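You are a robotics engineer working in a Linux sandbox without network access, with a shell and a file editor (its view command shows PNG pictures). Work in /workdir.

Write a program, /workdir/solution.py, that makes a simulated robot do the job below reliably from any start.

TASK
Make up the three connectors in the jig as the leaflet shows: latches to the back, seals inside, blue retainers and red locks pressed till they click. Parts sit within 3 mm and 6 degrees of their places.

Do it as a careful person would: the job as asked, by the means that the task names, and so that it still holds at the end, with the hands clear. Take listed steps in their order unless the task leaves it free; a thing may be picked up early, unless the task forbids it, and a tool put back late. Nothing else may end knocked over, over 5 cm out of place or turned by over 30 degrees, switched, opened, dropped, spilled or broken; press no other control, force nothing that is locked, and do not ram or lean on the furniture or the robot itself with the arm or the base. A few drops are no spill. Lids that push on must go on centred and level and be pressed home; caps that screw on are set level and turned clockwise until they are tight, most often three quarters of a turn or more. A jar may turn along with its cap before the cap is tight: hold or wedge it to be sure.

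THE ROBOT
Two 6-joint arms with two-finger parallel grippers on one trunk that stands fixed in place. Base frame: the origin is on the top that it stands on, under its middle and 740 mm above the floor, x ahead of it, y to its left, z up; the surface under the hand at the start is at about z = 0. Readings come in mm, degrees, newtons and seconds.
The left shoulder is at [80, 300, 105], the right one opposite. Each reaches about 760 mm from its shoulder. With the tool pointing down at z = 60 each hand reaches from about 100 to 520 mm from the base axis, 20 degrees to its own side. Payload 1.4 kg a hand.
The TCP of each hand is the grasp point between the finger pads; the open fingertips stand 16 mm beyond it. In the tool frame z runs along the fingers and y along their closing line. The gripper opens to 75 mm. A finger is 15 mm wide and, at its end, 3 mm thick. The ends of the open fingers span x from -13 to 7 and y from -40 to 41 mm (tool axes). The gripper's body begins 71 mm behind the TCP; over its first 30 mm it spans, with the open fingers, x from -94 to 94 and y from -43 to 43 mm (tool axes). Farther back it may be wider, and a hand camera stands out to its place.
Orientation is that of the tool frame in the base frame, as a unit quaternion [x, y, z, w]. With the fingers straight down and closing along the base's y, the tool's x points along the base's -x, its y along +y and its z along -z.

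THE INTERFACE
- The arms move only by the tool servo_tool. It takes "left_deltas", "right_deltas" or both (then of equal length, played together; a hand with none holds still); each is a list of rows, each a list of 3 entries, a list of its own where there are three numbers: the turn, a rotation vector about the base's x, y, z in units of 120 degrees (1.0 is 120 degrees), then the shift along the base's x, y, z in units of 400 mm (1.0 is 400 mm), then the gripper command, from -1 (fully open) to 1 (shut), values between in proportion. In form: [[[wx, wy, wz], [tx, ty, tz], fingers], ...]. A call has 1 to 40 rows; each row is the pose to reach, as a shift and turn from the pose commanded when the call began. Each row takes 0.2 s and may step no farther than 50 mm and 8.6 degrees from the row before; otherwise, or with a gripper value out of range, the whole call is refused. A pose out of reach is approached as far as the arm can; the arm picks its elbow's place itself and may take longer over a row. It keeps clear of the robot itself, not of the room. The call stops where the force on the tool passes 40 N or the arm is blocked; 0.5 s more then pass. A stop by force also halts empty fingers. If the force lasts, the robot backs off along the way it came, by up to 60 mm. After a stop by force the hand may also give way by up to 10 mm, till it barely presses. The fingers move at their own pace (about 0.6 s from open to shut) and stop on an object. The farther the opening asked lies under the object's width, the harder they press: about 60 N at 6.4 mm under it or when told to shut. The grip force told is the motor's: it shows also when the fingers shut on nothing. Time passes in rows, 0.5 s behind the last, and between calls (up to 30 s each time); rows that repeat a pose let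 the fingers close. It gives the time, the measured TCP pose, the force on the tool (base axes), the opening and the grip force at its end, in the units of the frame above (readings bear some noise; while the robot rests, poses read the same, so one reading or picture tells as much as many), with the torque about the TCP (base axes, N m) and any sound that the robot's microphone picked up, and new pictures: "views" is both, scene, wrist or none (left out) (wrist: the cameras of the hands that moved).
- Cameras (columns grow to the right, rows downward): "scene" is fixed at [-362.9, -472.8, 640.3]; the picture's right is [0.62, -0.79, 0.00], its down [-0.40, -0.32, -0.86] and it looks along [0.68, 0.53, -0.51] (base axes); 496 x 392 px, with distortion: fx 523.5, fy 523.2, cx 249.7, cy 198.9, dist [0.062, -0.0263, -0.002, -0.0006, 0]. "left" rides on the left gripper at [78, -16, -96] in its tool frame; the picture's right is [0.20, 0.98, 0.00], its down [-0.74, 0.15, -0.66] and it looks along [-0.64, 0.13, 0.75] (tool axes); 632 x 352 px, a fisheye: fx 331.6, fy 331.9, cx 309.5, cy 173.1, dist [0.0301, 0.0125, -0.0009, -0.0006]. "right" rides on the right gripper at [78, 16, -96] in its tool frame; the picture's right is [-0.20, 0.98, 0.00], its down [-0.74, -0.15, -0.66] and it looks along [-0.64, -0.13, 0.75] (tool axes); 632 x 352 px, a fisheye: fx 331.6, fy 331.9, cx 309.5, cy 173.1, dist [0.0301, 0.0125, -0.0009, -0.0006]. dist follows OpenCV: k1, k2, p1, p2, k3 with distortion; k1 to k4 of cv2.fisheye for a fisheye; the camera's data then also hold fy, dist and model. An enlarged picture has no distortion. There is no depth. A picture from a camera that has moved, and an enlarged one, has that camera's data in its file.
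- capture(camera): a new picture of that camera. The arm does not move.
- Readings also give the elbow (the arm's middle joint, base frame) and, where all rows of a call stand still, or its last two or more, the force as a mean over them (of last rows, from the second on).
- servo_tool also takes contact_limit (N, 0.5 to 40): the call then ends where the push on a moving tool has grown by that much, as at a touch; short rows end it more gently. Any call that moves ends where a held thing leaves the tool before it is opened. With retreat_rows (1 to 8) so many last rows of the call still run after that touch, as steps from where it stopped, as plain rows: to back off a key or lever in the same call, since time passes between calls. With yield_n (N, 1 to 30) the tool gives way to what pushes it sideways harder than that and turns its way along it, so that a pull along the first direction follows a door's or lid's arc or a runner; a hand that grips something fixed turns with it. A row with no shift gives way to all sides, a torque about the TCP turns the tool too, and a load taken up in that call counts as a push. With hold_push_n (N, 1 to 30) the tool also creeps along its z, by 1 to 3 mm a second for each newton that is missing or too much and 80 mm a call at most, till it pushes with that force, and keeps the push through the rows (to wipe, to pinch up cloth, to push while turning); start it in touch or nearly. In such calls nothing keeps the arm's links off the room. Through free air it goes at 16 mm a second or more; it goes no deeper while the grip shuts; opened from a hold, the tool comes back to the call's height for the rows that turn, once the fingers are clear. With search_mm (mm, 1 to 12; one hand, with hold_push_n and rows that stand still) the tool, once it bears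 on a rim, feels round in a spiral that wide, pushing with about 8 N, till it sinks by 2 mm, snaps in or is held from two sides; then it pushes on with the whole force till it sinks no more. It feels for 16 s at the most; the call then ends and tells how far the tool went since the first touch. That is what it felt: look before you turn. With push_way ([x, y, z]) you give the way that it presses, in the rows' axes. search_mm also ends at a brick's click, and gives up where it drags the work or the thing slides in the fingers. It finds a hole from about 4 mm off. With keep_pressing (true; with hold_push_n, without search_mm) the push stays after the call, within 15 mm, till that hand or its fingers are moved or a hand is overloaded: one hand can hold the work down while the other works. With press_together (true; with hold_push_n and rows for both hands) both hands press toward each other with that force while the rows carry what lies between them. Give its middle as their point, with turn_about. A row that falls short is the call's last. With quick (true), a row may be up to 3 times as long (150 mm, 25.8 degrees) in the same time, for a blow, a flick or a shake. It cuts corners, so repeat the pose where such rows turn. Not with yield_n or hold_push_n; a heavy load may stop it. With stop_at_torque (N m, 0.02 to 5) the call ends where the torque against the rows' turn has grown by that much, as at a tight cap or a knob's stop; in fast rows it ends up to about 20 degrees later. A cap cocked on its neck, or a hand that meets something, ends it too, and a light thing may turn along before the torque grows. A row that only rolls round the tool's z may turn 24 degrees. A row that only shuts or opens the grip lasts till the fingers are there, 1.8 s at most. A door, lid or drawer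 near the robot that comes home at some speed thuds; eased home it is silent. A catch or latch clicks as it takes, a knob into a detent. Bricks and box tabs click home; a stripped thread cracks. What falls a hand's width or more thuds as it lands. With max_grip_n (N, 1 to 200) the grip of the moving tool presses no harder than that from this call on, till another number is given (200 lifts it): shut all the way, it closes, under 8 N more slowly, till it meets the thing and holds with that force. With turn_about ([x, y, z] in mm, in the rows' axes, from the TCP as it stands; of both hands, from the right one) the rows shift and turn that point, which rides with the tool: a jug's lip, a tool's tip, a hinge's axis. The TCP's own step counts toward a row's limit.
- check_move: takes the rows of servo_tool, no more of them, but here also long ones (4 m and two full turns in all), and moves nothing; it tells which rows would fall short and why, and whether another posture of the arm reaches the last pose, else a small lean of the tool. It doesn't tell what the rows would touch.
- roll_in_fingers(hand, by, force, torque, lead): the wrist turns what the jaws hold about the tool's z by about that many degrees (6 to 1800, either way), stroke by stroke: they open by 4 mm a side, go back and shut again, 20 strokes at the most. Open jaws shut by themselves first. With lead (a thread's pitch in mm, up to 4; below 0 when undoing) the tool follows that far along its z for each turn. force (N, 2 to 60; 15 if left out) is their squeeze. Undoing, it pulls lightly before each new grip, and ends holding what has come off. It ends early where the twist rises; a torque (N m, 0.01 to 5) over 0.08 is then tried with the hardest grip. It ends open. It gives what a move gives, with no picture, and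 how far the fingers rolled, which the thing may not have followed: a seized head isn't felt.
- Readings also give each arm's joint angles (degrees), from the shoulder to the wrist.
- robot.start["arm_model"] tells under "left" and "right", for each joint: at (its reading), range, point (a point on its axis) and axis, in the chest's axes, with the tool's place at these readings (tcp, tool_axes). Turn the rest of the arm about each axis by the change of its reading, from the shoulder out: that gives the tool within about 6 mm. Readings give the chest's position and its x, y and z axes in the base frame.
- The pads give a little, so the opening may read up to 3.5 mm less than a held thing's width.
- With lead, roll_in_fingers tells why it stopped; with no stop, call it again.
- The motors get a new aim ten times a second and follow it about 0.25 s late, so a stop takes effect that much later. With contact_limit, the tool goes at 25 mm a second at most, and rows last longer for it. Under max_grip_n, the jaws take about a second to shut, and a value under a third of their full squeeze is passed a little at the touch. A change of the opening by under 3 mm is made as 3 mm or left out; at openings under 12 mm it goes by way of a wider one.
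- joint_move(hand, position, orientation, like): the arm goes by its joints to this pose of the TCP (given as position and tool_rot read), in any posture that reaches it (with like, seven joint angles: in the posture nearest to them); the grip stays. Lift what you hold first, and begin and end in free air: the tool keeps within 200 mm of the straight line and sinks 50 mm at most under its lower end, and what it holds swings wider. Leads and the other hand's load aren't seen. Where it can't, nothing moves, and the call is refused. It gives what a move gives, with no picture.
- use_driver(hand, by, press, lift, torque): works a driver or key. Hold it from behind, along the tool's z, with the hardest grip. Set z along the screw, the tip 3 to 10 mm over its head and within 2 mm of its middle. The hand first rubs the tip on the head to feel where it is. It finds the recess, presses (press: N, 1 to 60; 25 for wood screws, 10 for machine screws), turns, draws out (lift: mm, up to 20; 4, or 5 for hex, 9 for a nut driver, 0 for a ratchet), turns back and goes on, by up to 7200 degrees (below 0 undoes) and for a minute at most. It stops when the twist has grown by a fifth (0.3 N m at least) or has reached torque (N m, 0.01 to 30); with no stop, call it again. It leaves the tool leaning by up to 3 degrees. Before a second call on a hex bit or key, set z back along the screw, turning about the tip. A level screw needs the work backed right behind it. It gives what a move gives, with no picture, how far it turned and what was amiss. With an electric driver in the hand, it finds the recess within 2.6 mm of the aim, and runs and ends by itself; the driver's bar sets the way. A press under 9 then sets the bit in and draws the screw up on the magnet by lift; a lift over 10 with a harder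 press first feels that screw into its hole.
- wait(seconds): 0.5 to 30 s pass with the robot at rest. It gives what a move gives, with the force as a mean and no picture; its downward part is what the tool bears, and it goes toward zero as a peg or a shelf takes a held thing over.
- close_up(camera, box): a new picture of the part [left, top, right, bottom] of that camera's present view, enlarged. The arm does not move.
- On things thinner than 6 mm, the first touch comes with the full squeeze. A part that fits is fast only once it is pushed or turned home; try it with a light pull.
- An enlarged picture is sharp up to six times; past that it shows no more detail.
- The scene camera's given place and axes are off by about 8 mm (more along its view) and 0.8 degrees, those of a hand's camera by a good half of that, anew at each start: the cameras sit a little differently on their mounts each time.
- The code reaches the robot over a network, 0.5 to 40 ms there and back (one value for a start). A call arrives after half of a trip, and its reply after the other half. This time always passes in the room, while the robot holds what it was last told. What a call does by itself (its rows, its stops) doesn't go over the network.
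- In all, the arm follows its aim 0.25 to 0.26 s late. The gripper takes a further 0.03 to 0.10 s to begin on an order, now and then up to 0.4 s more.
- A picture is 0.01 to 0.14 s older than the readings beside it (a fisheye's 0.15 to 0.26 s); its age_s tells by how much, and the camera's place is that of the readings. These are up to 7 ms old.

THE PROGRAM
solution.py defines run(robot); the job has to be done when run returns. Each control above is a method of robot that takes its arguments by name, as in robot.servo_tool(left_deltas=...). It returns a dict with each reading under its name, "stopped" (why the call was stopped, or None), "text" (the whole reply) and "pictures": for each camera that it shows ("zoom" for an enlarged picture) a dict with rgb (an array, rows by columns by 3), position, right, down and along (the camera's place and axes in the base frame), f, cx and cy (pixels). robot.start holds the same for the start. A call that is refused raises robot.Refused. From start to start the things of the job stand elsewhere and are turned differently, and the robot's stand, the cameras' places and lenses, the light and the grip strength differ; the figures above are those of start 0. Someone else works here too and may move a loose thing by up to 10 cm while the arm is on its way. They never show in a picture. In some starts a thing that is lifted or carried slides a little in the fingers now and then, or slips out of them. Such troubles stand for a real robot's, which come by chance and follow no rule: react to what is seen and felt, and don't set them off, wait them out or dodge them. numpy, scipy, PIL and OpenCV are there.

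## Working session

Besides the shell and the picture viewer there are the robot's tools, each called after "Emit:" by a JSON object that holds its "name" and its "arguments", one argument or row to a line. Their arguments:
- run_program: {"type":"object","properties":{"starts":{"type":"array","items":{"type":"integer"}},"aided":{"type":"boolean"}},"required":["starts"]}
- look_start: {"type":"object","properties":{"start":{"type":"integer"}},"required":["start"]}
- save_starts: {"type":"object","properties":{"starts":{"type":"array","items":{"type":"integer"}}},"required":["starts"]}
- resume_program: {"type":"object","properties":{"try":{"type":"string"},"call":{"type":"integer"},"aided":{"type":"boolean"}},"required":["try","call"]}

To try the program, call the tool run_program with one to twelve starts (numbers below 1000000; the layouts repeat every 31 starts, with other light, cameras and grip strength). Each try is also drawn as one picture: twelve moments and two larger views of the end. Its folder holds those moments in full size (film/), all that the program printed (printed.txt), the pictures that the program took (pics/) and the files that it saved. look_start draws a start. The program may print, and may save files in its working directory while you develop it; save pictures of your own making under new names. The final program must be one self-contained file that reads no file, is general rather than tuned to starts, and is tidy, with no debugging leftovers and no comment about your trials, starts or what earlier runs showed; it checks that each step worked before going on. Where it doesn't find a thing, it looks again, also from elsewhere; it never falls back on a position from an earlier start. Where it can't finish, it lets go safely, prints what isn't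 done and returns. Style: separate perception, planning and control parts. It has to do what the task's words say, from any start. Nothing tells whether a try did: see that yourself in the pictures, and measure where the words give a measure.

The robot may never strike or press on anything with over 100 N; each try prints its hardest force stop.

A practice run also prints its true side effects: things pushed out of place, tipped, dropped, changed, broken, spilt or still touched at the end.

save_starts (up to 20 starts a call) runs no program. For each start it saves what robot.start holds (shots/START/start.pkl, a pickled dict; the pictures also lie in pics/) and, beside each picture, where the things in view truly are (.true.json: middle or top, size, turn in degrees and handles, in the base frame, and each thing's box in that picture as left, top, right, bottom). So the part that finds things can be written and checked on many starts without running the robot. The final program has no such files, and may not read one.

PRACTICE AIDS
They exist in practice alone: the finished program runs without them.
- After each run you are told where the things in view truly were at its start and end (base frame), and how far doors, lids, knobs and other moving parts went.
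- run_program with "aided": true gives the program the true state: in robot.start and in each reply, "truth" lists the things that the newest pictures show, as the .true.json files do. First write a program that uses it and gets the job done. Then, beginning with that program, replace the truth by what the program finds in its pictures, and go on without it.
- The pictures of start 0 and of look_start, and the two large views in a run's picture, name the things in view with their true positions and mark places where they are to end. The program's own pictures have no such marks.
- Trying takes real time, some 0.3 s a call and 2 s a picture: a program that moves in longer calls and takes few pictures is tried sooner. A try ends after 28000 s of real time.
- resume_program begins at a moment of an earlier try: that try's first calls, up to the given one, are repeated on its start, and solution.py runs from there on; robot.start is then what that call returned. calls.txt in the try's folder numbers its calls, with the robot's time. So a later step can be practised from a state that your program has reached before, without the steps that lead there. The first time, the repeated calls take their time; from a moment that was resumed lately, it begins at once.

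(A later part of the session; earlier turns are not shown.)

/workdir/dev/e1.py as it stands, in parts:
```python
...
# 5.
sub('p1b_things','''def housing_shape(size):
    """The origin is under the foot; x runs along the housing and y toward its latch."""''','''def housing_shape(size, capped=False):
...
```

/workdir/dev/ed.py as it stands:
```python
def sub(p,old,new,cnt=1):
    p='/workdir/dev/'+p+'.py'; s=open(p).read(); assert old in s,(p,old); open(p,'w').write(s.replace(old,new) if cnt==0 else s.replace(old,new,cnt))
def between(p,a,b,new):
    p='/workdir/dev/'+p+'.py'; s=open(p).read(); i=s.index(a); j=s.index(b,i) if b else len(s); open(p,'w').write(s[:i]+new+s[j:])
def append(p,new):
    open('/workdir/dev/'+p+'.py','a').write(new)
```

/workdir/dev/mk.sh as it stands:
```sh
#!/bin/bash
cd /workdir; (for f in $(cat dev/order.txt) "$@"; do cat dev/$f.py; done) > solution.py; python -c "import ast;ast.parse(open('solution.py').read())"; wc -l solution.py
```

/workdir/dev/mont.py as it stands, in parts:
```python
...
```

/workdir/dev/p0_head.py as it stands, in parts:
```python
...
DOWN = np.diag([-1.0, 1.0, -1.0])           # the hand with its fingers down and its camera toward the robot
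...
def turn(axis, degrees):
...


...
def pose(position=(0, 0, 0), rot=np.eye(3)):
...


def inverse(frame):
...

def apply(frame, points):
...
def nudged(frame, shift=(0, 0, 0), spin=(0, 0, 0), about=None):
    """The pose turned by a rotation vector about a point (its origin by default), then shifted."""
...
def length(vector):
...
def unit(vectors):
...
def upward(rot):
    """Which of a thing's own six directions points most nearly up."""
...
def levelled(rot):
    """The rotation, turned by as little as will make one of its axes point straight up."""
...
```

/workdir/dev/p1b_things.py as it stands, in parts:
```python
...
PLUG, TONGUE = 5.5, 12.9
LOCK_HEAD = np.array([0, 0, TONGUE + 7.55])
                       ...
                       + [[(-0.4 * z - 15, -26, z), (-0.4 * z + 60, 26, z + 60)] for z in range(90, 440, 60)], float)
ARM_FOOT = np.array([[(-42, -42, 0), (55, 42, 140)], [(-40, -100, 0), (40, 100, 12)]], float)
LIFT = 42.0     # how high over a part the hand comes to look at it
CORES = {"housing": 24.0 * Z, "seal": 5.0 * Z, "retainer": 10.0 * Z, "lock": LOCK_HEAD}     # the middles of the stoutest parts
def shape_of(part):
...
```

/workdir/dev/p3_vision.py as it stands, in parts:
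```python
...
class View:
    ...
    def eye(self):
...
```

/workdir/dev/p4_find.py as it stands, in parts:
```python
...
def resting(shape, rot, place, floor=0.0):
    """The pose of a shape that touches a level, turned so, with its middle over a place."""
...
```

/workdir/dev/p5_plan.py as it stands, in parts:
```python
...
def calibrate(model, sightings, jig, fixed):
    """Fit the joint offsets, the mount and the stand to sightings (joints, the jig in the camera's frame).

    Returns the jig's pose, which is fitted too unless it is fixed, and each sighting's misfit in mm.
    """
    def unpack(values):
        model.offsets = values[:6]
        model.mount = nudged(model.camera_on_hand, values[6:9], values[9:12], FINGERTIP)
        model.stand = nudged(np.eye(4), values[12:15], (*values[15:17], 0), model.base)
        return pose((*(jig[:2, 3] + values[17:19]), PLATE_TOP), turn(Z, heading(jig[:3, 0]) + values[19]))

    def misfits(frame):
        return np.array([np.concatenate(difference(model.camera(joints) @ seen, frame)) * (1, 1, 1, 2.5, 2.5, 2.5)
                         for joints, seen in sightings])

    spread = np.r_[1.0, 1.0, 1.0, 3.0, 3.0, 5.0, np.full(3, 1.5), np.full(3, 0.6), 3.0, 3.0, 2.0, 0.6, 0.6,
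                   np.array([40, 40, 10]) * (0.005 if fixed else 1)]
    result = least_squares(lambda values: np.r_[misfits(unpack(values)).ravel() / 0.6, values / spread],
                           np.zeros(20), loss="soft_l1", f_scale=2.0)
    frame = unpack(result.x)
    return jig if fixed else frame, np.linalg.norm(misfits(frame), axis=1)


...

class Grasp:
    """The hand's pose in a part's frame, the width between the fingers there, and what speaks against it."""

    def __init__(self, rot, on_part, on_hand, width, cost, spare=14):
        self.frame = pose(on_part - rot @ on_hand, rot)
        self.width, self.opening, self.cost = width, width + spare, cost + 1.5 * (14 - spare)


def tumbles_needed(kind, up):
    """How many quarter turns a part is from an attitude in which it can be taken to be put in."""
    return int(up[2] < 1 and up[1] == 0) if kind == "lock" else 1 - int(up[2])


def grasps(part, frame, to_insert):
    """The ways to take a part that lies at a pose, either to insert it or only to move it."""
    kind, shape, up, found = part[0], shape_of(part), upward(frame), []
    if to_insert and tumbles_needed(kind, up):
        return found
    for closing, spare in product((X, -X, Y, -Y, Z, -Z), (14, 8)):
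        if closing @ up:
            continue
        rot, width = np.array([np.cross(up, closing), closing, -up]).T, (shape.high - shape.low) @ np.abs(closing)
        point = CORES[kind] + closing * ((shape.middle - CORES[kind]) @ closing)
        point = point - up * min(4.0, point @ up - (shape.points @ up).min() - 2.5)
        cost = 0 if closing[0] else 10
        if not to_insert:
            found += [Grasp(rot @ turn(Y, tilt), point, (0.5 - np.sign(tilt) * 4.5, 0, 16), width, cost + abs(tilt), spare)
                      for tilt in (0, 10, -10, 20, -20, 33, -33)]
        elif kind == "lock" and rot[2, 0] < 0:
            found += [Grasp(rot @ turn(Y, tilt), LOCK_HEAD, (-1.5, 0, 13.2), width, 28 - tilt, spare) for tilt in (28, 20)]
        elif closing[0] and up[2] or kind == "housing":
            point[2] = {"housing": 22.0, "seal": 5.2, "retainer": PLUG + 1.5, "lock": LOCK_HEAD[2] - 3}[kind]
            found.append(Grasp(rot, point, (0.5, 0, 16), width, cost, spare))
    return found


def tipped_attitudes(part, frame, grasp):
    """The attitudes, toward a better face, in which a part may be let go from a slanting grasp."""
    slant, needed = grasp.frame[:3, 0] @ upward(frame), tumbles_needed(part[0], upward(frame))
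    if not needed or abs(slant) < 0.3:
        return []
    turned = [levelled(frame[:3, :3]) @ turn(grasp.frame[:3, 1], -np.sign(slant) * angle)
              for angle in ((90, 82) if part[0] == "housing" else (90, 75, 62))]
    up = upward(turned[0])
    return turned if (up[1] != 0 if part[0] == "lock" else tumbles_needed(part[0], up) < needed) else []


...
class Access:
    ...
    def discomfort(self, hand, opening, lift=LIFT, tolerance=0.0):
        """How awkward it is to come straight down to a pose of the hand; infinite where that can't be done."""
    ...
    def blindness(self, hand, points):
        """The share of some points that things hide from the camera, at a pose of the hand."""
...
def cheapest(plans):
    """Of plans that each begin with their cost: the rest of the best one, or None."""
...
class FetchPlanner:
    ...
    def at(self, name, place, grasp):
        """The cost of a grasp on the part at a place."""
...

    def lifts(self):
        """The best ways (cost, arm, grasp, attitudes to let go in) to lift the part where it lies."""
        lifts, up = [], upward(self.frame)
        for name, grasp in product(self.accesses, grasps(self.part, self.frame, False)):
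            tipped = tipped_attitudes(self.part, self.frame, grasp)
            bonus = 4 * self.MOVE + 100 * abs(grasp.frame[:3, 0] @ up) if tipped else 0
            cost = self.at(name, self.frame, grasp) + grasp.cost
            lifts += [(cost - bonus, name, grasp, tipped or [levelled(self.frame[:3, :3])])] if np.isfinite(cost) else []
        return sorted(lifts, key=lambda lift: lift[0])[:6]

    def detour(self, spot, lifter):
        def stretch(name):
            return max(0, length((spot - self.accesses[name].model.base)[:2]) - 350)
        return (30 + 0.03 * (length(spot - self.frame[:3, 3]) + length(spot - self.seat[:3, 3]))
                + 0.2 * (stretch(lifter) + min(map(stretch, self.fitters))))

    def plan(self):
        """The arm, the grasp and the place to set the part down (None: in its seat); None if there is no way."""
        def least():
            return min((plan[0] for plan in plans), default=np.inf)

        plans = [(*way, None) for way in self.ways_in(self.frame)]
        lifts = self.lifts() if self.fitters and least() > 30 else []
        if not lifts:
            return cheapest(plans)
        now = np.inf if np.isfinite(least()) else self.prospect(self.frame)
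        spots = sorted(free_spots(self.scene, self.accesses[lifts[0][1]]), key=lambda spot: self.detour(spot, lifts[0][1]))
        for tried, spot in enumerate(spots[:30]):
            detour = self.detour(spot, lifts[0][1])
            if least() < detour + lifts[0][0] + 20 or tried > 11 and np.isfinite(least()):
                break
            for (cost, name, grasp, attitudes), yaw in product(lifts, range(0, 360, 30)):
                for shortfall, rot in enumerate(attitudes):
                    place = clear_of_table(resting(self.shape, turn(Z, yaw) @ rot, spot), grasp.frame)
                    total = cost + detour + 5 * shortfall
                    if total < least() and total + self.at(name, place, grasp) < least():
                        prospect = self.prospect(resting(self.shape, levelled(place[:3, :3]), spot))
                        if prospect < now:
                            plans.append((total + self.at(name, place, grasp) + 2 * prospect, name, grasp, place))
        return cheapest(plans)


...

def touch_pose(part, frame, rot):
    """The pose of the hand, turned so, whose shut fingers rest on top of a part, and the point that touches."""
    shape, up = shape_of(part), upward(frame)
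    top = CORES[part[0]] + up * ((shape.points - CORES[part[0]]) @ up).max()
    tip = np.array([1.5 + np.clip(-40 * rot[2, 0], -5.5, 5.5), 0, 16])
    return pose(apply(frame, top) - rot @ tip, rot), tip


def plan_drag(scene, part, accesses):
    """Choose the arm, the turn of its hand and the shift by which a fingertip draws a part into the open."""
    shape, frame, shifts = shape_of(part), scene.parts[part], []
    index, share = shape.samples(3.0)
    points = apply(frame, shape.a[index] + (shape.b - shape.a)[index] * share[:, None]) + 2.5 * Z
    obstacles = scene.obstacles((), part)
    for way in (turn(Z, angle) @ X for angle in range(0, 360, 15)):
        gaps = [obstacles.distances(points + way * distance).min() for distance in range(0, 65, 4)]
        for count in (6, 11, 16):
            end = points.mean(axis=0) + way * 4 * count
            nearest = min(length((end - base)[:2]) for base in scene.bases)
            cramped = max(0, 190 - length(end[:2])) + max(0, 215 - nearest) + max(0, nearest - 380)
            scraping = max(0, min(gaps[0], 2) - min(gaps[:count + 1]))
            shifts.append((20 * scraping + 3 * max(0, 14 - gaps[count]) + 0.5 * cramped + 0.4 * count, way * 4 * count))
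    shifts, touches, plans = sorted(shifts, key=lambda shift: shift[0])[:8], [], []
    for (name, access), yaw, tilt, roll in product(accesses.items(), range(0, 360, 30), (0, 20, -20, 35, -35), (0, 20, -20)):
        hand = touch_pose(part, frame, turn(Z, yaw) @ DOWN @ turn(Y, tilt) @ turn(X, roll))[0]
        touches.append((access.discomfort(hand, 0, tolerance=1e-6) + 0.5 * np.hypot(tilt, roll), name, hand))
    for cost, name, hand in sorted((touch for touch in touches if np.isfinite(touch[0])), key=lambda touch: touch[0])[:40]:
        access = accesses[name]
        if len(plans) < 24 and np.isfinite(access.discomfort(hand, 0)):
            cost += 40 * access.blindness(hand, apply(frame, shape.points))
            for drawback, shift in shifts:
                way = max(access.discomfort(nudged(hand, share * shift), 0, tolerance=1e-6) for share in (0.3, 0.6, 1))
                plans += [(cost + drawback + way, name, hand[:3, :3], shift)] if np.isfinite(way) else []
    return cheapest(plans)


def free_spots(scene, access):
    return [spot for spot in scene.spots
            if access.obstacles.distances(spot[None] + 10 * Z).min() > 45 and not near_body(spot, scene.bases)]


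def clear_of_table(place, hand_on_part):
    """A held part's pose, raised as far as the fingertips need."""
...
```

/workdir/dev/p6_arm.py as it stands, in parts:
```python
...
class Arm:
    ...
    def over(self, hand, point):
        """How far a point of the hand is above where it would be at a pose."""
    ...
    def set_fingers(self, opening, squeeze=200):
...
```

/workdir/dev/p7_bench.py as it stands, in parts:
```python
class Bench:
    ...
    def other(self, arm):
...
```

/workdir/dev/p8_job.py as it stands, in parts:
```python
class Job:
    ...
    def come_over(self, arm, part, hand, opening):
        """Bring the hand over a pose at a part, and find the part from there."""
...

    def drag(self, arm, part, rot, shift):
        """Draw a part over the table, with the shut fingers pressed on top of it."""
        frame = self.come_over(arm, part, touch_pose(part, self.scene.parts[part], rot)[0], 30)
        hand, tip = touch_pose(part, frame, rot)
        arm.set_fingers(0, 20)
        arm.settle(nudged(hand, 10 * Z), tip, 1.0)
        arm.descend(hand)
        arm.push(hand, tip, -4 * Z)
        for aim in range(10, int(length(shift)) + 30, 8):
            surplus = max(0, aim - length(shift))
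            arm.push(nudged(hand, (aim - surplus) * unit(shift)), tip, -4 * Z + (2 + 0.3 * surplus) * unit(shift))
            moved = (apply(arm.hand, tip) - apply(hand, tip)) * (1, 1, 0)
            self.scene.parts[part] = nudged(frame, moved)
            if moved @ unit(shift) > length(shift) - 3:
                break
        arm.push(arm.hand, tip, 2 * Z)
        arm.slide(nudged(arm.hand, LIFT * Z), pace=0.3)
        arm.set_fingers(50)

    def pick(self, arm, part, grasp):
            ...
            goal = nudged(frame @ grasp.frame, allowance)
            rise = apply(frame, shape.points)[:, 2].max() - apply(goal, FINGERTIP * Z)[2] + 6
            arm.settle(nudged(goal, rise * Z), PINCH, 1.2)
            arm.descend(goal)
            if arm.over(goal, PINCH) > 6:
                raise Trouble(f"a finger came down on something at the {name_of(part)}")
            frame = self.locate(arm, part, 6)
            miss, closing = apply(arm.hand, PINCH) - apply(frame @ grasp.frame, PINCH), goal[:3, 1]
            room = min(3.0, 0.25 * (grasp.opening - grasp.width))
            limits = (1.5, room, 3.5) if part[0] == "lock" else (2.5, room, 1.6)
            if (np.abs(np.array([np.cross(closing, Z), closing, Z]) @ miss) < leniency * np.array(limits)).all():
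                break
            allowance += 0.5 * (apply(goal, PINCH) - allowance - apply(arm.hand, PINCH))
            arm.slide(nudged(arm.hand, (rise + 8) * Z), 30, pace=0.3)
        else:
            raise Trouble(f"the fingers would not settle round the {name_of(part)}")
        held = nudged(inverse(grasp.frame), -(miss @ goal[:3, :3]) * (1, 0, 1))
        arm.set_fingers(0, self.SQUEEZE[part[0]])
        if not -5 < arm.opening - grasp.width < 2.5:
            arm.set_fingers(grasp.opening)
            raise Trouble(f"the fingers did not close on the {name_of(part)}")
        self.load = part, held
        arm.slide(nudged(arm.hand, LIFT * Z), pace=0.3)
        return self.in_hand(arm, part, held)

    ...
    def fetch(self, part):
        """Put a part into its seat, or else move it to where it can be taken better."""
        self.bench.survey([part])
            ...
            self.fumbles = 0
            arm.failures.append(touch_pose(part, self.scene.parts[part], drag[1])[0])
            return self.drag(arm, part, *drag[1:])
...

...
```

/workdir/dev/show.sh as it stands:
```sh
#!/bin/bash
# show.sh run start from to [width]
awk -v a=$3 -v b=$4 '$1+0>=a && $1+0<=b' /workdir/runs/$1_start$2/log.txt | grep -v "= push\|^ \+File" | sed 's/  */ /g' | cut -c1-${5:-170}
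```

```bash
cd /workdir/dev; cat > e3.py <<'EOF'
from ed import *
sub('p5_plan','''        model.stand = nudged(np.eye(4), values[12:15], (*values[15:17], 0), model.base)
''','''        model.stand = nudged(np.eye(4), spin=(*values[15:17], 0), about=model.base)
        model.stand[:3, 3] += model.chain.tool[:3, 3] + values[12:15] - model.hand(model.chain.home)[:3, 3]
''')
sub('p5_plan','''    Returns the jig's pose, which is fitted too''','''    The fingers are taken to be about where they were read at the start.
    Returns the jig's pose, which is fitted too''')
sub('p1b_things','''ARM_FOOT = np.array([[(-42, -42, 0), (55, 42, 140)], [(-40, -100, 0), (40, 100, 12)]], float)''',
'''ARM_FOOT = np.array([[(-40, -28, 0), (40, 28, 140)], [(-28, -40, 0), (28, 40, 140)], [(-37, -101, 0), (37, 101, 10)]], float)''')
between('p5_plan','class Grasp:','def tumbles_needed(','''class Grasp:
    """The hand's pose in a part's frame, the width between the fingers there, and what speaks against it."""

    def __init__(self, frame, width, spare, cost):
        self.frame, self.width, self.opening, self.cost = frame, width, width + spare, cost
        self.closed = self      # the grasp as it is once the fingers have closed

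    def lopsided(self, shift):
        """The same grasp begun with the hand to one side and wider open: one finger sweeps the part to the other."""
        spare = self.opening - self.width + 2 * abs(shift)
        grasp = Grasp(self.frame @ pose(shift * Y), self.width, spare, self.cost + abs(shift))
        grasp.closed = self
        return grasp


''')
between('p5_plan','def grasps(','def tipped_attitudes(','''def grasps(part, frame, to_insert):
    """The ways to take a part that lies at a pose, either to insert it or only to move it."""
    def add(rot, on_part, on_hand, cost):
        found.append(Grasp(pose(on_part - rot @ on_hand, rot), width, spare, cost + 1.5 * (14 - spare)))

    kind, shape, up, found = part[0], shape_of(part), upward(frame), []
    if to_insert and tumbles_needed(kind, up):
        return found
    for closing, spare in product((X, -X, Y, -Y, Z, -Z), (14, 8)):
        if closing @ up:
            continue
        rot, width = np.array([np.cross(up, closing), closing, -up]).T, (shape.high - shape.low) @ np.abs(closing)
        point = CORES[kind] + closing * ((shape.middle - CORES[kind]) @ closing)
        point = point - up * min(4.0, point @ up - (shape.points @ up).min() - 2.5)
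        cost = 0 if closing[0] else 10
        if not to_insert:
            for tilt in (0, 10, -10, 20, -20, 33, -33, 40, -40):
                add(rot @ turn(Y, tilt), point, (0.5 - np.sign(tilt) * 4.5, 0, 16), cost + abs(tilt) + 15 * (abs(tilt) > 33))
        elif kind == "lock" and rot[2, 0] < 0:
            for tilt in (28, 20):
                add(rot @ turn(Y, tilt), LOCK_HEAD, (-1.5, 0, 13.2), 28 - tilt)
        elif closing[0] and up[2] or kind == "housing":
            point[2] = {"housing": 22.0, "seal": 5.2, "retainer": PLUG + 1.5, "lock": LOCK_HEAD[2] - 3}[kind]
            add(rot, point, (0.5, 0, 16), cost)
    return found


''')
between('p5_plan','    def lifts(self):','    def detour(','''    def lifts(self):
        """The best ways (cost, arm, grasp, attitudes to let go in) to lift the part where it lies."""
        lifts, up, plain = [], upward(self.frame), grasps(self.part, self.frame, False)
        lopsided = [grasp.lopsided(share * (WIDEST - grasp.opening) / 2) for grasp in plain for share in (0.5, -0.5, 1, -1)]
        for choices in (plain, lopsided):
            for name, grasp in product(self.accesses, choices) if not lifts else ():
                tipped = tipped_attitudes(self.part, self.frame, grasp)
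                bonus = 4 * self.MOVE + 100 * abs(grasp.frame[:3, 0] @ up) if tipped else 0
                cost = self.at(name, self.frame, grasp) + grasp.cost
                lifts += [(cost - bonus, name, grasp, tipped or [levelled(self.frame[:3, :3])])] if np.isfinite(cost) else []
        return sorted(lifts, key=lambda lift: lift[0])[:6]

''')
sub('p5_plan','''                    place = clear_of_table(resting(self.shape, turn(Z, yaw) @ rot, spot), grasp.frame)
                    total = cost + detour + 5 * shortfall
                    if total < least() and total + self.at(name, place, grasp) < least():
                        prospect = self.prospect(resting(self.shape, levelled(place[:3, :3]), spot))
                        if prospect < now:
                            plans.append((total + self.at(name, place, grasp) + 2 * prospect, name, grasp, place))
''','''                    place = clear_of_table(resting(self.shape, turn(Z, yaw) @ rot, spot), grasp.frame)
                    total = cost + detour + 5 * shortfall
                    total += self.at(name, place, grasp.closed) if total < least() else 0
                    if total < least():
                        prospect = self.prospect(resting(self.shape, levelled(place[:3, :3]), spot))
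                        plans += [(total + 2 * prospect, name, grasp, place)] if prospect < now else []
''')
sub('p0_head','''WRIST = ''','''WIDEST = 74.0                               # the fingers' widest opening
WRIST = ''')
between('p5_plan','def touch_pose(','def plan_drag(','''def touch_pose(part, frame, rot, side):
    """The pose of the hand, turned so, that rests on top of a part, and the point that touches.

    It touches with the shut fingers (side 0), or with the wide open finger on one side of its y (1 or -1).
    """
    shape, up = shape_of(part), upward(frame)
    top = CORES[part[0]] + up * ((shape.points - CORES[part[0]]) @ up).max()
    tip = np.array([1.5 + np.clip(-40 * rot[2, 0], -5.5, 5.5), side * (WIDEST / 2 + 1.2), 16])
    return pose(apply(frame, top) - rot @ tip, rot), tip


''')
sub('p5_plan','''"""Choose the arm, the turn of its hand and the shift by which''','''"""Choose the arm, the turn of its hand, the side that touches and the shift by which''')
between('p5_plan','''    for (name, access), yaw, tilt, roll in product(''','def free_spots(','''    for (name, access), yaw, tilt, (roll, side) in product(accesses.items(), range(0, 360, 20), (0, 20, -20, 35, -35),
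                                                           ((0, 0), (20, 0), (-20, 0), (0, 1), (0, -1))):
        hand = touch_pose(part, frame, turn(Z, yaw) @ DOWN @ turn(Y, tilt) @ turn(X, roll), side)[0]
        cost = access.discomfort(hand, WIDEST * abs(side), tolerance=1e-6) + 0.5 * np.hypot(tilt, roll) + 10 * abs(side)
        touches += [(cost, name, hand, side)] if np.isfinite(cost) else []
    for cost, name, hand, side in sorted(touches, key=lambda touch: touch[0])[:150]:
        access, opening = accesses[name], WIDEST * abs(side)
        if len(plans) < 24 and np.isfinite(access.discomfort(hand, opening)):
            cost += 40 * access.blindness(hand, apply(frame, shape.points))
            for drawback, shift in shifts:
                way = max(access.discomfort(nudged(hand, share * shift), opening, tolerance=1e-6) for share in (0.3, 0.6, 1))
                plans += [(cost + drawback + way, name, hand[:3, :3], side, shift)] if np.isfinite(way) else []
    return cheapest(plans)


''')
sub('p8_job','''    def drag(self, arm, part, rot, shift):
        """Draw a part over the table, with the shut fingers pressed on top of it."""
        frame = self.come_over(arm, part, touch_pose(part, self.scene.parts[part], rot)[0], 30)
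        hand, tip = touch_pose(part, frame, rot)
        arm.set_fingers(0, 20)
''','''    def drag(self, arm, part, rot, side, shift):
        """Draw a part over the table, with a fingertip pressed on top of it."""
        frame = self.come_over(arm, part, touch_pose(part, self.scene.parts[part], rot, side)[0], WIDEST if side else 30)
        hand, tip = touch_pose(part, frame, rot, side)
        if not side:
            arm.set_fingers(0, 20)
''')
sub('p8_job','''            if moved @ unit(shift) > length(shift) - 3:
                break
''','''            if moved @ unit(shift) > length(shift) - 3 or arm.over(hand, tip) < -5:
                break
''')
sub('p8_job','touch_pose(part, self.scene.parts[part], drag[1])[0]','touch_pose(part, self.scene.parts[part], *drag[1:3])[0]')
sub('p8_job','''            room = min(3.0, 0.25 * (grasp.opening - grasp.width))''','''            room = min(3.0, 0.25 * (grasp.closed.opening - grasp.width))''')
sub('p8_job','''        held = nudged(inverse(grasp.frame), -(miss''','''        held = nudged(inverse(grasp.closed.frame), -(miss''')
EOF
python e3.py; ./mk.sh d_log; cd ..; dev/show.sh 025 4 560 700 200 | head -70
```

```text
2118 solution.py
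 588 690.1 ov143 identify retainer1 Fit(0.99/99 <[ 268.4 -200. -0.4] yaw27.5 z[ 0.01 -0. 1. ]>)
 588 690.1 > choose function (retainer, 1)
 588 690.1 < choose (left, Grasp, <[195.4 10.9 0. ] yaw27.5 z[ 0. -0. 1.]>)
 588 690.1 # plan (left, <[ 266.6 -196. 21.8] yaw117.8 z[ 0.24 -0.48 -0.84]>, 49.10, <[195.4 10.9 0. ] yaw27.5 z[ 0. -0. 1.]>) None
 588 690.1 > pick left (retainer, 1)
 588 690.1 > come_over left (retainer, 1) <[ 266.6 -196. 21.8] yaw117.8 z[ 0.24 -0.48 -0.84]> 49.10
 589 692.6 = set_fingers F [0.66, -2.24, 2.07] w 49.3 0.0
 592 696.1 ov144 track retainer1 Fit(0.99/114 <[ 263.5 -203.4 4.3] yaw27.2 z[0.01 0.01 1. ]>)
 592 696.1 < locate <[ 263.5 -203.4 4.3] yaw27.2 z[0.01 0.01 1. ]> ([247.0, -197.0, 7.0], 28.0, 0) hand z [ 0.24 -0.48 -0.84]
 592 696.1 < come_over <[ 263.5 -203.4 4.3] yaw27.2 z[0.01 0.01 1. ]>
 596 706.3 = settle [-1.53 -2.12 1.92] [-0.04 -0.06 0.18] F [0.2, 1.6, 1.6] w 49.3 0.0
 597 707.8 = descend [-2.22 -0.44 0.07] [0.02 0.03 0.16] F [0.7, 0.6, 2.3] w 49.3 0.1
 598 707.8 ov145 track retainer1 Fit(0.74/140 <[ 263.6 -203.2 3.4] yaw26.5 z[0.03 0. 1. ]>)
 598 707.8 # TROUBLE the medium retainer is no longer where it was
 598 707.8 > recover
 598 707.8 > clear_hand left
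 599 710.0 = slide [-0.37 0.94 -6.17] [0.69 0.24 0.18] F [0.3, 0.3, -2.2] w 49.3 0.1
 600 711.3 = set_fingers F [0.6, 0.16, -2.73] w 49.3 0.0
 600 711.3 > fetch (retainer, 1)
 600 711.3 > survey ((retainer, 1))
 669 750.1 ov146 identify retainer0 Fit(0.36/16 <[377.3 101.5 0.3] yaw0.6 z[0. 0. 1.]>)
 669 750.1 ov147 identify retainer0 Fit(0.54/29 <[369.6 101.1 2.4] yaw175.8 z[0.16 0.04 0.99]>)
 674 757.6 ov148 identify retainer1 Fit(0.99/100 <[ 268.1 -200.1 -0.2] yaw27.4 z[ 0.01 -0. 1. ]>)
 674 757.6 > choose function (retainer, 1)
 674 757.6 < choose (left, Grasp, <[195.4 10.9 0. ] yaw27.4 z[ 0. -0. 1.]>)
 674 757.6 # plan (left, <[ 266.3 -196.2 21.9] yaw117.8 z[ 0.24 -0.48 -0.84]>, 49.10, <[195.4 10.9 0. ] yaw27.4 z[ 0. -0. 1.]>) None
 674 757.6 > pick left (retainer, 1)
 674 757.6 > come_over left (retainer, 1) <[ 266.3 -196.2 21.9] yaw117.8 z[ 0.24 -0.48 -0.84]> 49.10
 675 759.9 = set_fingers F [-0.29, -3.14, 2.09] w 49.3 0.1
 678 763.4 ov149 track retainer1 Fit(0.99/114 <[ 263.5 -203.5 3.8] yaw27.2 z[0.02 0.01 1. ]>)
 678 763.4 < locate <[ 263.5 -203.5 3.8] yaw27.2 z[0.02 0.01 1. ]> ([247.0, -197.0, 7.0], 28.0, 0) hand z [ 0.25 -0.49 -0.84]
 678 763.4 < come_over <[ 263.5 -203.5 3.8] yaw27.2 z[0.02 0.01 1. ]>
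 681 771.0 = settle [ 0.73 -0.02 1.01] [ 0. 0.08 -0.12] F [0.7, -0.4, 1.6] w 49.3 0.0
 682 772.6 = descend [-0.4 0.84 0.34] [ 0.15 0.13 -0.11] F [1.2, -0.6, 2.2] w 49.3 0.1
 683 772.6 ov150 track retainer1 Fit(0.72/162 <[ 263.3 -203.3 3.8] yaw26.9 z[ 0.03 -0. 1. ]>)
 683 772.6 # TROUBLE the medium retainer is no longer where it was
 683 772.6 > recover
 683 772.6 > clear_hand left
 684 774.8 = slide [-0.56 1.7 -7.05] [1.08 0.21 0.14] F [0.5, 0.0, -2.4] w 49.3 0.1
 685 776.1 = set_fingers F [0.13, 0.87, -2.84] w 49.3 0.1
 685 776.1 > fetch (retainer, 1)
 685 776.1 > survey ((retainer, 1))
```

```bash
cd /workdir; grep -h -B1 "TROUBLE" runs/025_start{1,2,3,4,9}/log.txt | grep -v "^--" | cut -c1-170; python dev/mont.py /tmp/m.png 3 runs/025_start4/ov/{144,145,150}.jpg
```

```text
 470  640.1       ov142 track housing0 Fit(0.97/90 <[272.5 228.2  12.7] yaw-90.5 z[ 0. -0.  1.]>)
 470  640.1   # TROUBLE the small seal does not go into its seat
 562  730.2        ov163 track retainer0 Fit(0.00/89 <[177.1 181.9   0.3] yaw142.4 z[0.01 0.   1.  ]>)
 562  730.2   # TROUBLE the small retainer is no longer where it was
 654  821.3        ov176 track lock0 Fit(0.99/66 <[341.4  73.9   7.2] yaw-140.1 z[-0.64  0.77  0.02]>)
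 654  821.3   # TROUBLE another one was taken for the medium lock
 752  979.7        ov195 track lock0 Fit(0.07/49 <[337.1 107.8  11.2] yaw-154.7 z[-0.41  0.91 -0.09]>)
 752  979.7   # TROUBLE the small lock is no longer where it was
 605  840.0     < come_over <[ 509.5 -125.     4.2] yaw-131.3 z[-0.75  0.66  0.01]>
 605  840.0   # TROUBLE there is less room at the large lock than it seemed
1041 1392.9        ov255 track lock0 Fit(0.46/68 <[309.5 315.    9.1] yaw-2.0 z[-0.04 -1.   -0.03]>)
1041 1392.9   # TROUBLE the small lock is no longer where it was
1138 1465.7       ov262 track lock0 Fit(0.83/76 <[305.7 320.9  -0.4] yaw150.8 z[-0.07 -1.   -0.04]>)
1138 1465.7   # TROUBLE the small lock is no longer where it was
 237  268.4        ov62 track seal2 Fit(0.01/125 <[352.7 167.5  -0.4] yaw147.1 z[0.05 0.   1.  ]>)
 237  268.4   # TROUBLE the large seal is no longer where it was
 355  429.9       = set_fingers F [-1.15, 1.59, 0.12] w 17.8 15.5
 355  429.9   # TROUBLE a pose is out of the left arm's reach
 598  707.8       ov145 track retainer1 Fit(0.74/140 <[ 263.6 -203.2    3.4] yaw26.5 z[0.03 0.   1.  ]>)
 598  707.8   # TROUBLE the medium retainer is no longer where it was
 683  772.6       ov150 track retainer1 Fit(0.72/162 <[ 263.3 -203.3    3.8] yaw26.9 z[ 0.03 -0.    1.  ]>)
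 683  772.6   # TROUBLE the medium retainer is no longer where it was
 342  428.4       = descend [-0.09 -0.58  7.84] [-0.14 -0.34 -0.22] F [0.1, -2.0, 6.0] w 32.0 0.2
 342  428.4   # TROUBLE a finger came down on something at the large lock
```

View /tmp/m.png

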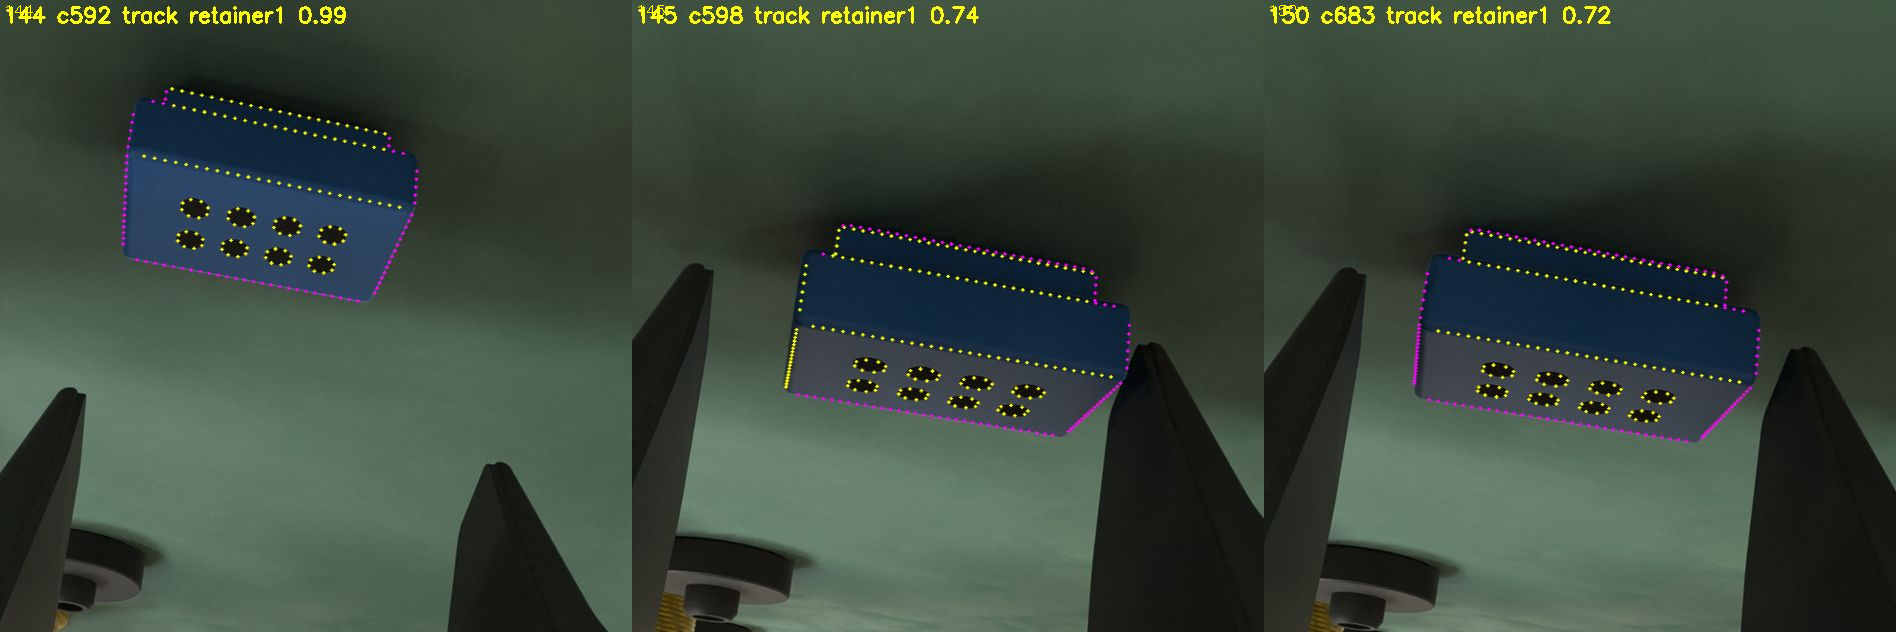

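```bash
cd /workdir; dev/show.sh 025 1 425 472 175 | grep -v "in_hand\|ov[0-9]* track seal" | head -80; dev/show.sh 025 9 330 345 190
```

```text
 425 583.1 = slide [-1.15 0.13 -1.8 ] [-0.09 0.52 0.09] F [-0.2, -0.5, -2.4] w 30.0 0.1
 425 583.1 > fetch (seal, 0)
 425 583.1 > survey ((seal, 0))
 425 583.1 > choose function (seal, 0)
 425 583.1 < choose (left, Grasp, None)
 425 583.1 # plan (left, <[354.4 313. 21.2] yaw144.2 z[ 0. -0. -1.]>, 33.30, None) None
 425 583.1 > pick left (seal, 0)
 425 583.1 > come_over left (seal, 0) <[354.4 313. 21.2] yaw144.2 z[ 0. -0. -1.]> 33.30
 426 584.5 = set_fingers F [1.57, -0.25, -1.78] w 33.0 0.1
 429 586.2 < locate <[351.9 313.6 -0.6] yaw53.9 z[ 0.01 -0. 1. ]> ([354.0, 315.0, 5.0], 55.0, 0) hand z [-0. 0. -1.]
 429 586.2 < come_over <[351.9 313.6 -0.6] yaw53.9 z[ 0.01 -0. 1. ]>
 430 588.8 = settle [ 0.45 -0.48 0.81] [-0.06 -0.29 0.2 ] F [0.1, 1.2, 2.2] w 33.0 0.1
 431 590.3 = descend [ 1.16 -0.85 1.46] [ 0.01 -0.07 0.21] F [-0.7, 1.3, 2.0] w 33.0 0.0
 432 590.3 < locate <[352.5 313.4 -0.9] yaw53.8 z[0.01 0. 1. ]> ([354.0, 315.0, 5.0], 55.0, 0) hand z [-0. 0. -1.]
 433 591.9 = slide [-1.25 -0.33 -0.38] [-0.01 0.06 -0.05] F [0.5, 0.1, -2.3] w 33.0 0.1
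 435 596.5 = settle [0.73 0.52 0.23] [-0.16 -0.24 -0.17] F [0.5, 0.4, 1.3] w 33.0 0.1
 436 598.1 = descend [-0.26 -0.14 0.13] [-0.16 -0.24 -0.17] F [0.1, 1.3, 2.7] w 33.0 0.1
 437 598.1 < locate <[352.7 313.3 -1. ] yaw53.7 z[ 0.01 -0. 1. ]> ([354.0, 315.0, 5.0], 55.0, 0) hand z [-0.01 -0. -1. ]
 438 601.2 = set_fingers F [-2.52, 0.61, 0.59] w 18.4 11.2
 439 603.3 = slide [-0.54 -0.34 -2.22] [ 0.06 0.58 -0.1 ] F [-0.3, 0.6, -3.0] w 18.4 11.2
 440 603.3 < pick <[-0.4 0.2 17.7] yaw91.2 z[-0.04 -0.02 -1. ]>
 440 603.3 truth ([352.0, 315.0, 45.0], 54.0, 3) ([282.0, 230.0, 31.0], -90.0, 0)
 440 603.3 > insert left (seal, 0) <[-0.4 0.2 17.7] yaw91.2 z[-0.04 -0.02 -1. ]>
 440 603.3 > carry left (seal, 0) <[-0.4 0.2 17.7] yaw91.2 z[-0.04 -0.02 -1. ]> (<[272.9 228.1 48.5] yaw-90.6 z[0. 0. 1.]>, <[272.9 228.1 48.5] yaw89.4 z[0. 0. 1.]>) 24
 442 606.3 < carry 1
 443 606.3 ov122 track housing0 Fit(0.90/121 <[272.5 227.5 12.5] yaw-90.6 z[ 0. -0. 1.]>)
 445 611.1 = settle [ 0.25 0.32 -0.21] [-0.12 0.09 0.19] F [0.2, 0.3, 1.4] w 18.4 11.6
 446 611.1 ov124 track housing0 Fit(0.99/86 <[273. 228.1 12.4] yaw-90.6 z[ 0. -0. 1.]>)
 447 612.9 = descend [ 0.44 -0.41 0.18] [-0.16 0.05 0.18] F [0.6, 0.5, 3.2] w 18.4 11.4
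 448 614.4 = slide [-0.64 -0.32 -0.99] [0.35 0.01 0. ] F [0.1, 0.4, -2.9] w 18.4 11.9
 449 614.4 ov126 track housing0 Fit(0.98/89 <[272.9 228. 12.7] yaw-90.5 z[ 0. -0. 1.]>)
 450 617.0 = settle [ 0.36 -0.19 -0.24] [0.1 0.12 0.24] F [-0.2, 1.0, 0.5] w 18.4 11.4
 451 617.0 ov128 track housing0 Fit(0.99/82 <[272.6 228. 12.3] yaw-90.5 z[ 0. -0. 1.]>)
 452 618.7 = descend [ 0.41 -0.64 0.34] [0.12 0.03 0.2 ] F [-0.3, 0.2, 1.9] w 18.4 11.5
 453 620.3 = slide [-0.21 -0.32 -1.07] [0.11 0.35 0.23] F [0.8, 1.2, -2.4] w 18.4 11.6
 454 620.3 ov130 track housing0 Fit(0.98/88 <[272.9 228.2 12.8] yaw-90.5 z[-0. -0. 1.]>)
 455 622.8 = settle [ 0.21 -0.25 -1.05] [0.05 0.27 0.18] F [0.1, 1.4, 0.2] w 18.4 11.3
 456 622.8 ov132 track housing0 Fit(0.99/85 <[272.6 228. 12.5] yaw-90.5 z[ 0. -0. 1.]>)
 457 624.6 = descend [ 0.19 -0.55 0.12] [ 0.05 -0.03 0.13] F [-0.4, 0.2, 2.8] w 18.4 11.3
 458 626.1 = slide [-0.03 -0.52 -0.88] [0.11 0.12 0.35] F [1.3, 0.6, -1.5] w 18.4 11.6
 459 626.1 ov134 track housing0 Fit(0.98/98 <[272.6 228.2 13. ] yaw-90.5 z[ 0. -0. 1.]>)
 461 631.0 = settle [ 0.12 -0.01 0.03] [-0.03 0.13 -0.06] F [-0.5, 0.5, 2.2] w 18.4 11.4
 462 631.0 ov136 track housing0 Fit(0.98/77 <[272.7 228.1 12.3] yaw-90.5 z[ 0. -0. 1.]>)
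 463 632.8 = descend [-0.05 -0.72 0.29] [0.03 0.23 0.03] F [0.5, 0.0, 2.7] w 18.4 11.3
 464 634.3 = slide [-0.41 -0.22 -1.27] [0.11 0.35 0.23] F [0.0, 0.6, -2.2] w 18.4 11.4
 465 634.3 ov138 track housing0 Fit(0.96/91 <[272.5 228.3 12.8] yaw-90.6 z[ 0. -0. 1.]>)
 466 636.9 = settle [0.45 0.11 0.13] [-0.14 0.14 -0. ] F [1.4, 1.1, 1.8] w 18.4 11.5
 467 636.9 ov140 track housing0 Fit(0.98/77 <[272.7 228. 12.4] yaw-90.5 z[ 0. -0. 1.]>)
 468 638.6 = descend [ 0.96 -0.78 0.49] [-0.07 0.03 -0.08] F [1.3, 1.3, 2.2] w 18.4 11.3
 469 640.1 = slide [-0.22 -0.02 -1.28] [0.23 0.24 0.12] F [0.9, 1.7, -2.3] w 18.4 11.2
 470 640.1 ov142 track housing0 Fit(0.97/90 <[272.5 228.2 12.7] yaw-90.5 z[ 0. -0. 1.]>)
 470 640.1 # TROUBLE the small seal does not go into its seat
 470 640.1 > recover
 470 640.1 > clear_hand left
 471 641.9 = slide [-0.15 -0.28 -0.39] [-0.03 0.36 -0.03] F [0.0, 0.6, -1.9] w 18.4 11.1
 471 641.9 > set_down left (seal, 0) <[-0.4 0.3 17.7] yaw90.7 z[-0.04 -0.03 -1. ]> <[353.9 312.2 0.1] yaw89.6 z[-0. 0. 1.]>
 471 641.9 > carry left (seal, 0) <[-0.4 0.3 17.7] yaw90.7 z[-0.04 -0.03 -1. ]> (<[353.9 312.2 0.1] yaw89.6 z[-0. 0. 1.]>) 42.00
 330 409.6 # press 10 [ 0.93 -0.38 1.21]
 331 410.7 # press 14 [ 1.05 -0.46 0.9 ]
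 332 411.9 ! servo_tool None ['heard: snap'] ['heard']
 332 411.9 # press 18 [ 0.65 -0.16 -0.1 ]
 333 413.8 > let_go left
 334 415.4 = set_fingers F [0.75, 1.66, 1.86] w 57.1 0.1
 335 417.3 = slide [-0.74 0.36 -2.75] [0.46 0.34 0.24] F [0.5, 0.4, -2.7] w 57.1 0.1
 335 417.3 > make_fast left (retainer, 2)
 335 417.3 > gap_to_seat left (retainer, 2)
 335 417.3 > measure_gap left (retainer, 2)
 336 417.3 ov93 track housing2 Fit(0.85/108 <[287.2 114.1 12.7] yaw-90.1 z[ 0. -0. 1.]>)
 336 417.3 # gap 0.99 151.44
 336 417.3 < measure_gap 0.77
 336 417.3 < gap_to_seat 0.77
 336 417.3 truth ([275.0, 120.0, 50.0], -90.0, 0) ([282.0, 120.0, 31.0], -90.0, 0)
 336 417.3 STATE 336
 336 417.3 > install (lock, 2)
 336 417.3 > fetch (lock, 2)
 336 417.3 > survey ((lock, 2))
 336 417.3 > choose function (lock, 2)
 336 417.3 < choose (left, Grasp, None)
 336 417.3 # plan (left, <[221.9 56.7 17.3] yaw73.8 z[ 0.1 0.33 -0.94]>, 31.82, None) None
 336 417.3 > pick left (lock, 2)
 336 417.3 > come_over left (lock, 2) <[221.9 56.7 17.3] yaw73.8 z[ 0.1 0.33 -0.94]> 31.82
 337 419.3 = set_fingers F [0.73, -0.38, -1.97] w 32.0 0.0
 340 424.0 ov94 track lock2 Fit(0.98/68 <[228.1 81.5 6.2] yaw-16.6 z[-0.29 -0.96 -0. ]>)
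 340 424.0 ov95 track lock0 Fit(0.67/61 <[226. 82.1 6.2] yaw-16.5 z[-0.28 -0.96 -0.01]>)
 340 424.0 ov96 track lock1 Fit(0.69/65 <[227. 81.8 6.3] yaw-16.5 z[-0.28 -0.96 -0.01]>)
 340 424.0 < locate <[228.1 81.5 6.2] yaw-16.6 z[-0.29 -0.96 -0. ]> ([212.0, 73.0, 5.0], -16.0, 90) hand z [ 0.1 0.33 -0.94]
 340 424.0 < come_over <[228.1 81.5 6.2] yaw-16.6 z[-0.29 -0.96 -0. ]>
 341 426.8 = settle [ 0.29 -0.1 -0.6 ] [-0.26 -0.04 0.08] F [0.3, 3.8, 0.9] w 32.0 0.1
 342 428.4 = descend [-0.09 -0.58 7.84] [-0.14 -0.34 -0.22] F [0.1, -2.0, 6.0] w 32.0 0.2
 342 428.4 # TROUBLE a finger came down on something at the large lock
 342 428.4 > recover
 342 428.4 > clear_hand left
 343 430.3 = slide [-0.22 1.08 -2.31] [ 0.6 0.01 -0.15] F [0.1, 3.3, -1.8] w 32.0 0.0
 344 431.8 = set_fingers F [0.14, 0.89, -2.32] w 50.0 0.1
 344 431.8 > fetch (lock, 2)
 344 431.8 > survey ((lock, 2))
 344 431.8 > choose function (lock, 2)
```

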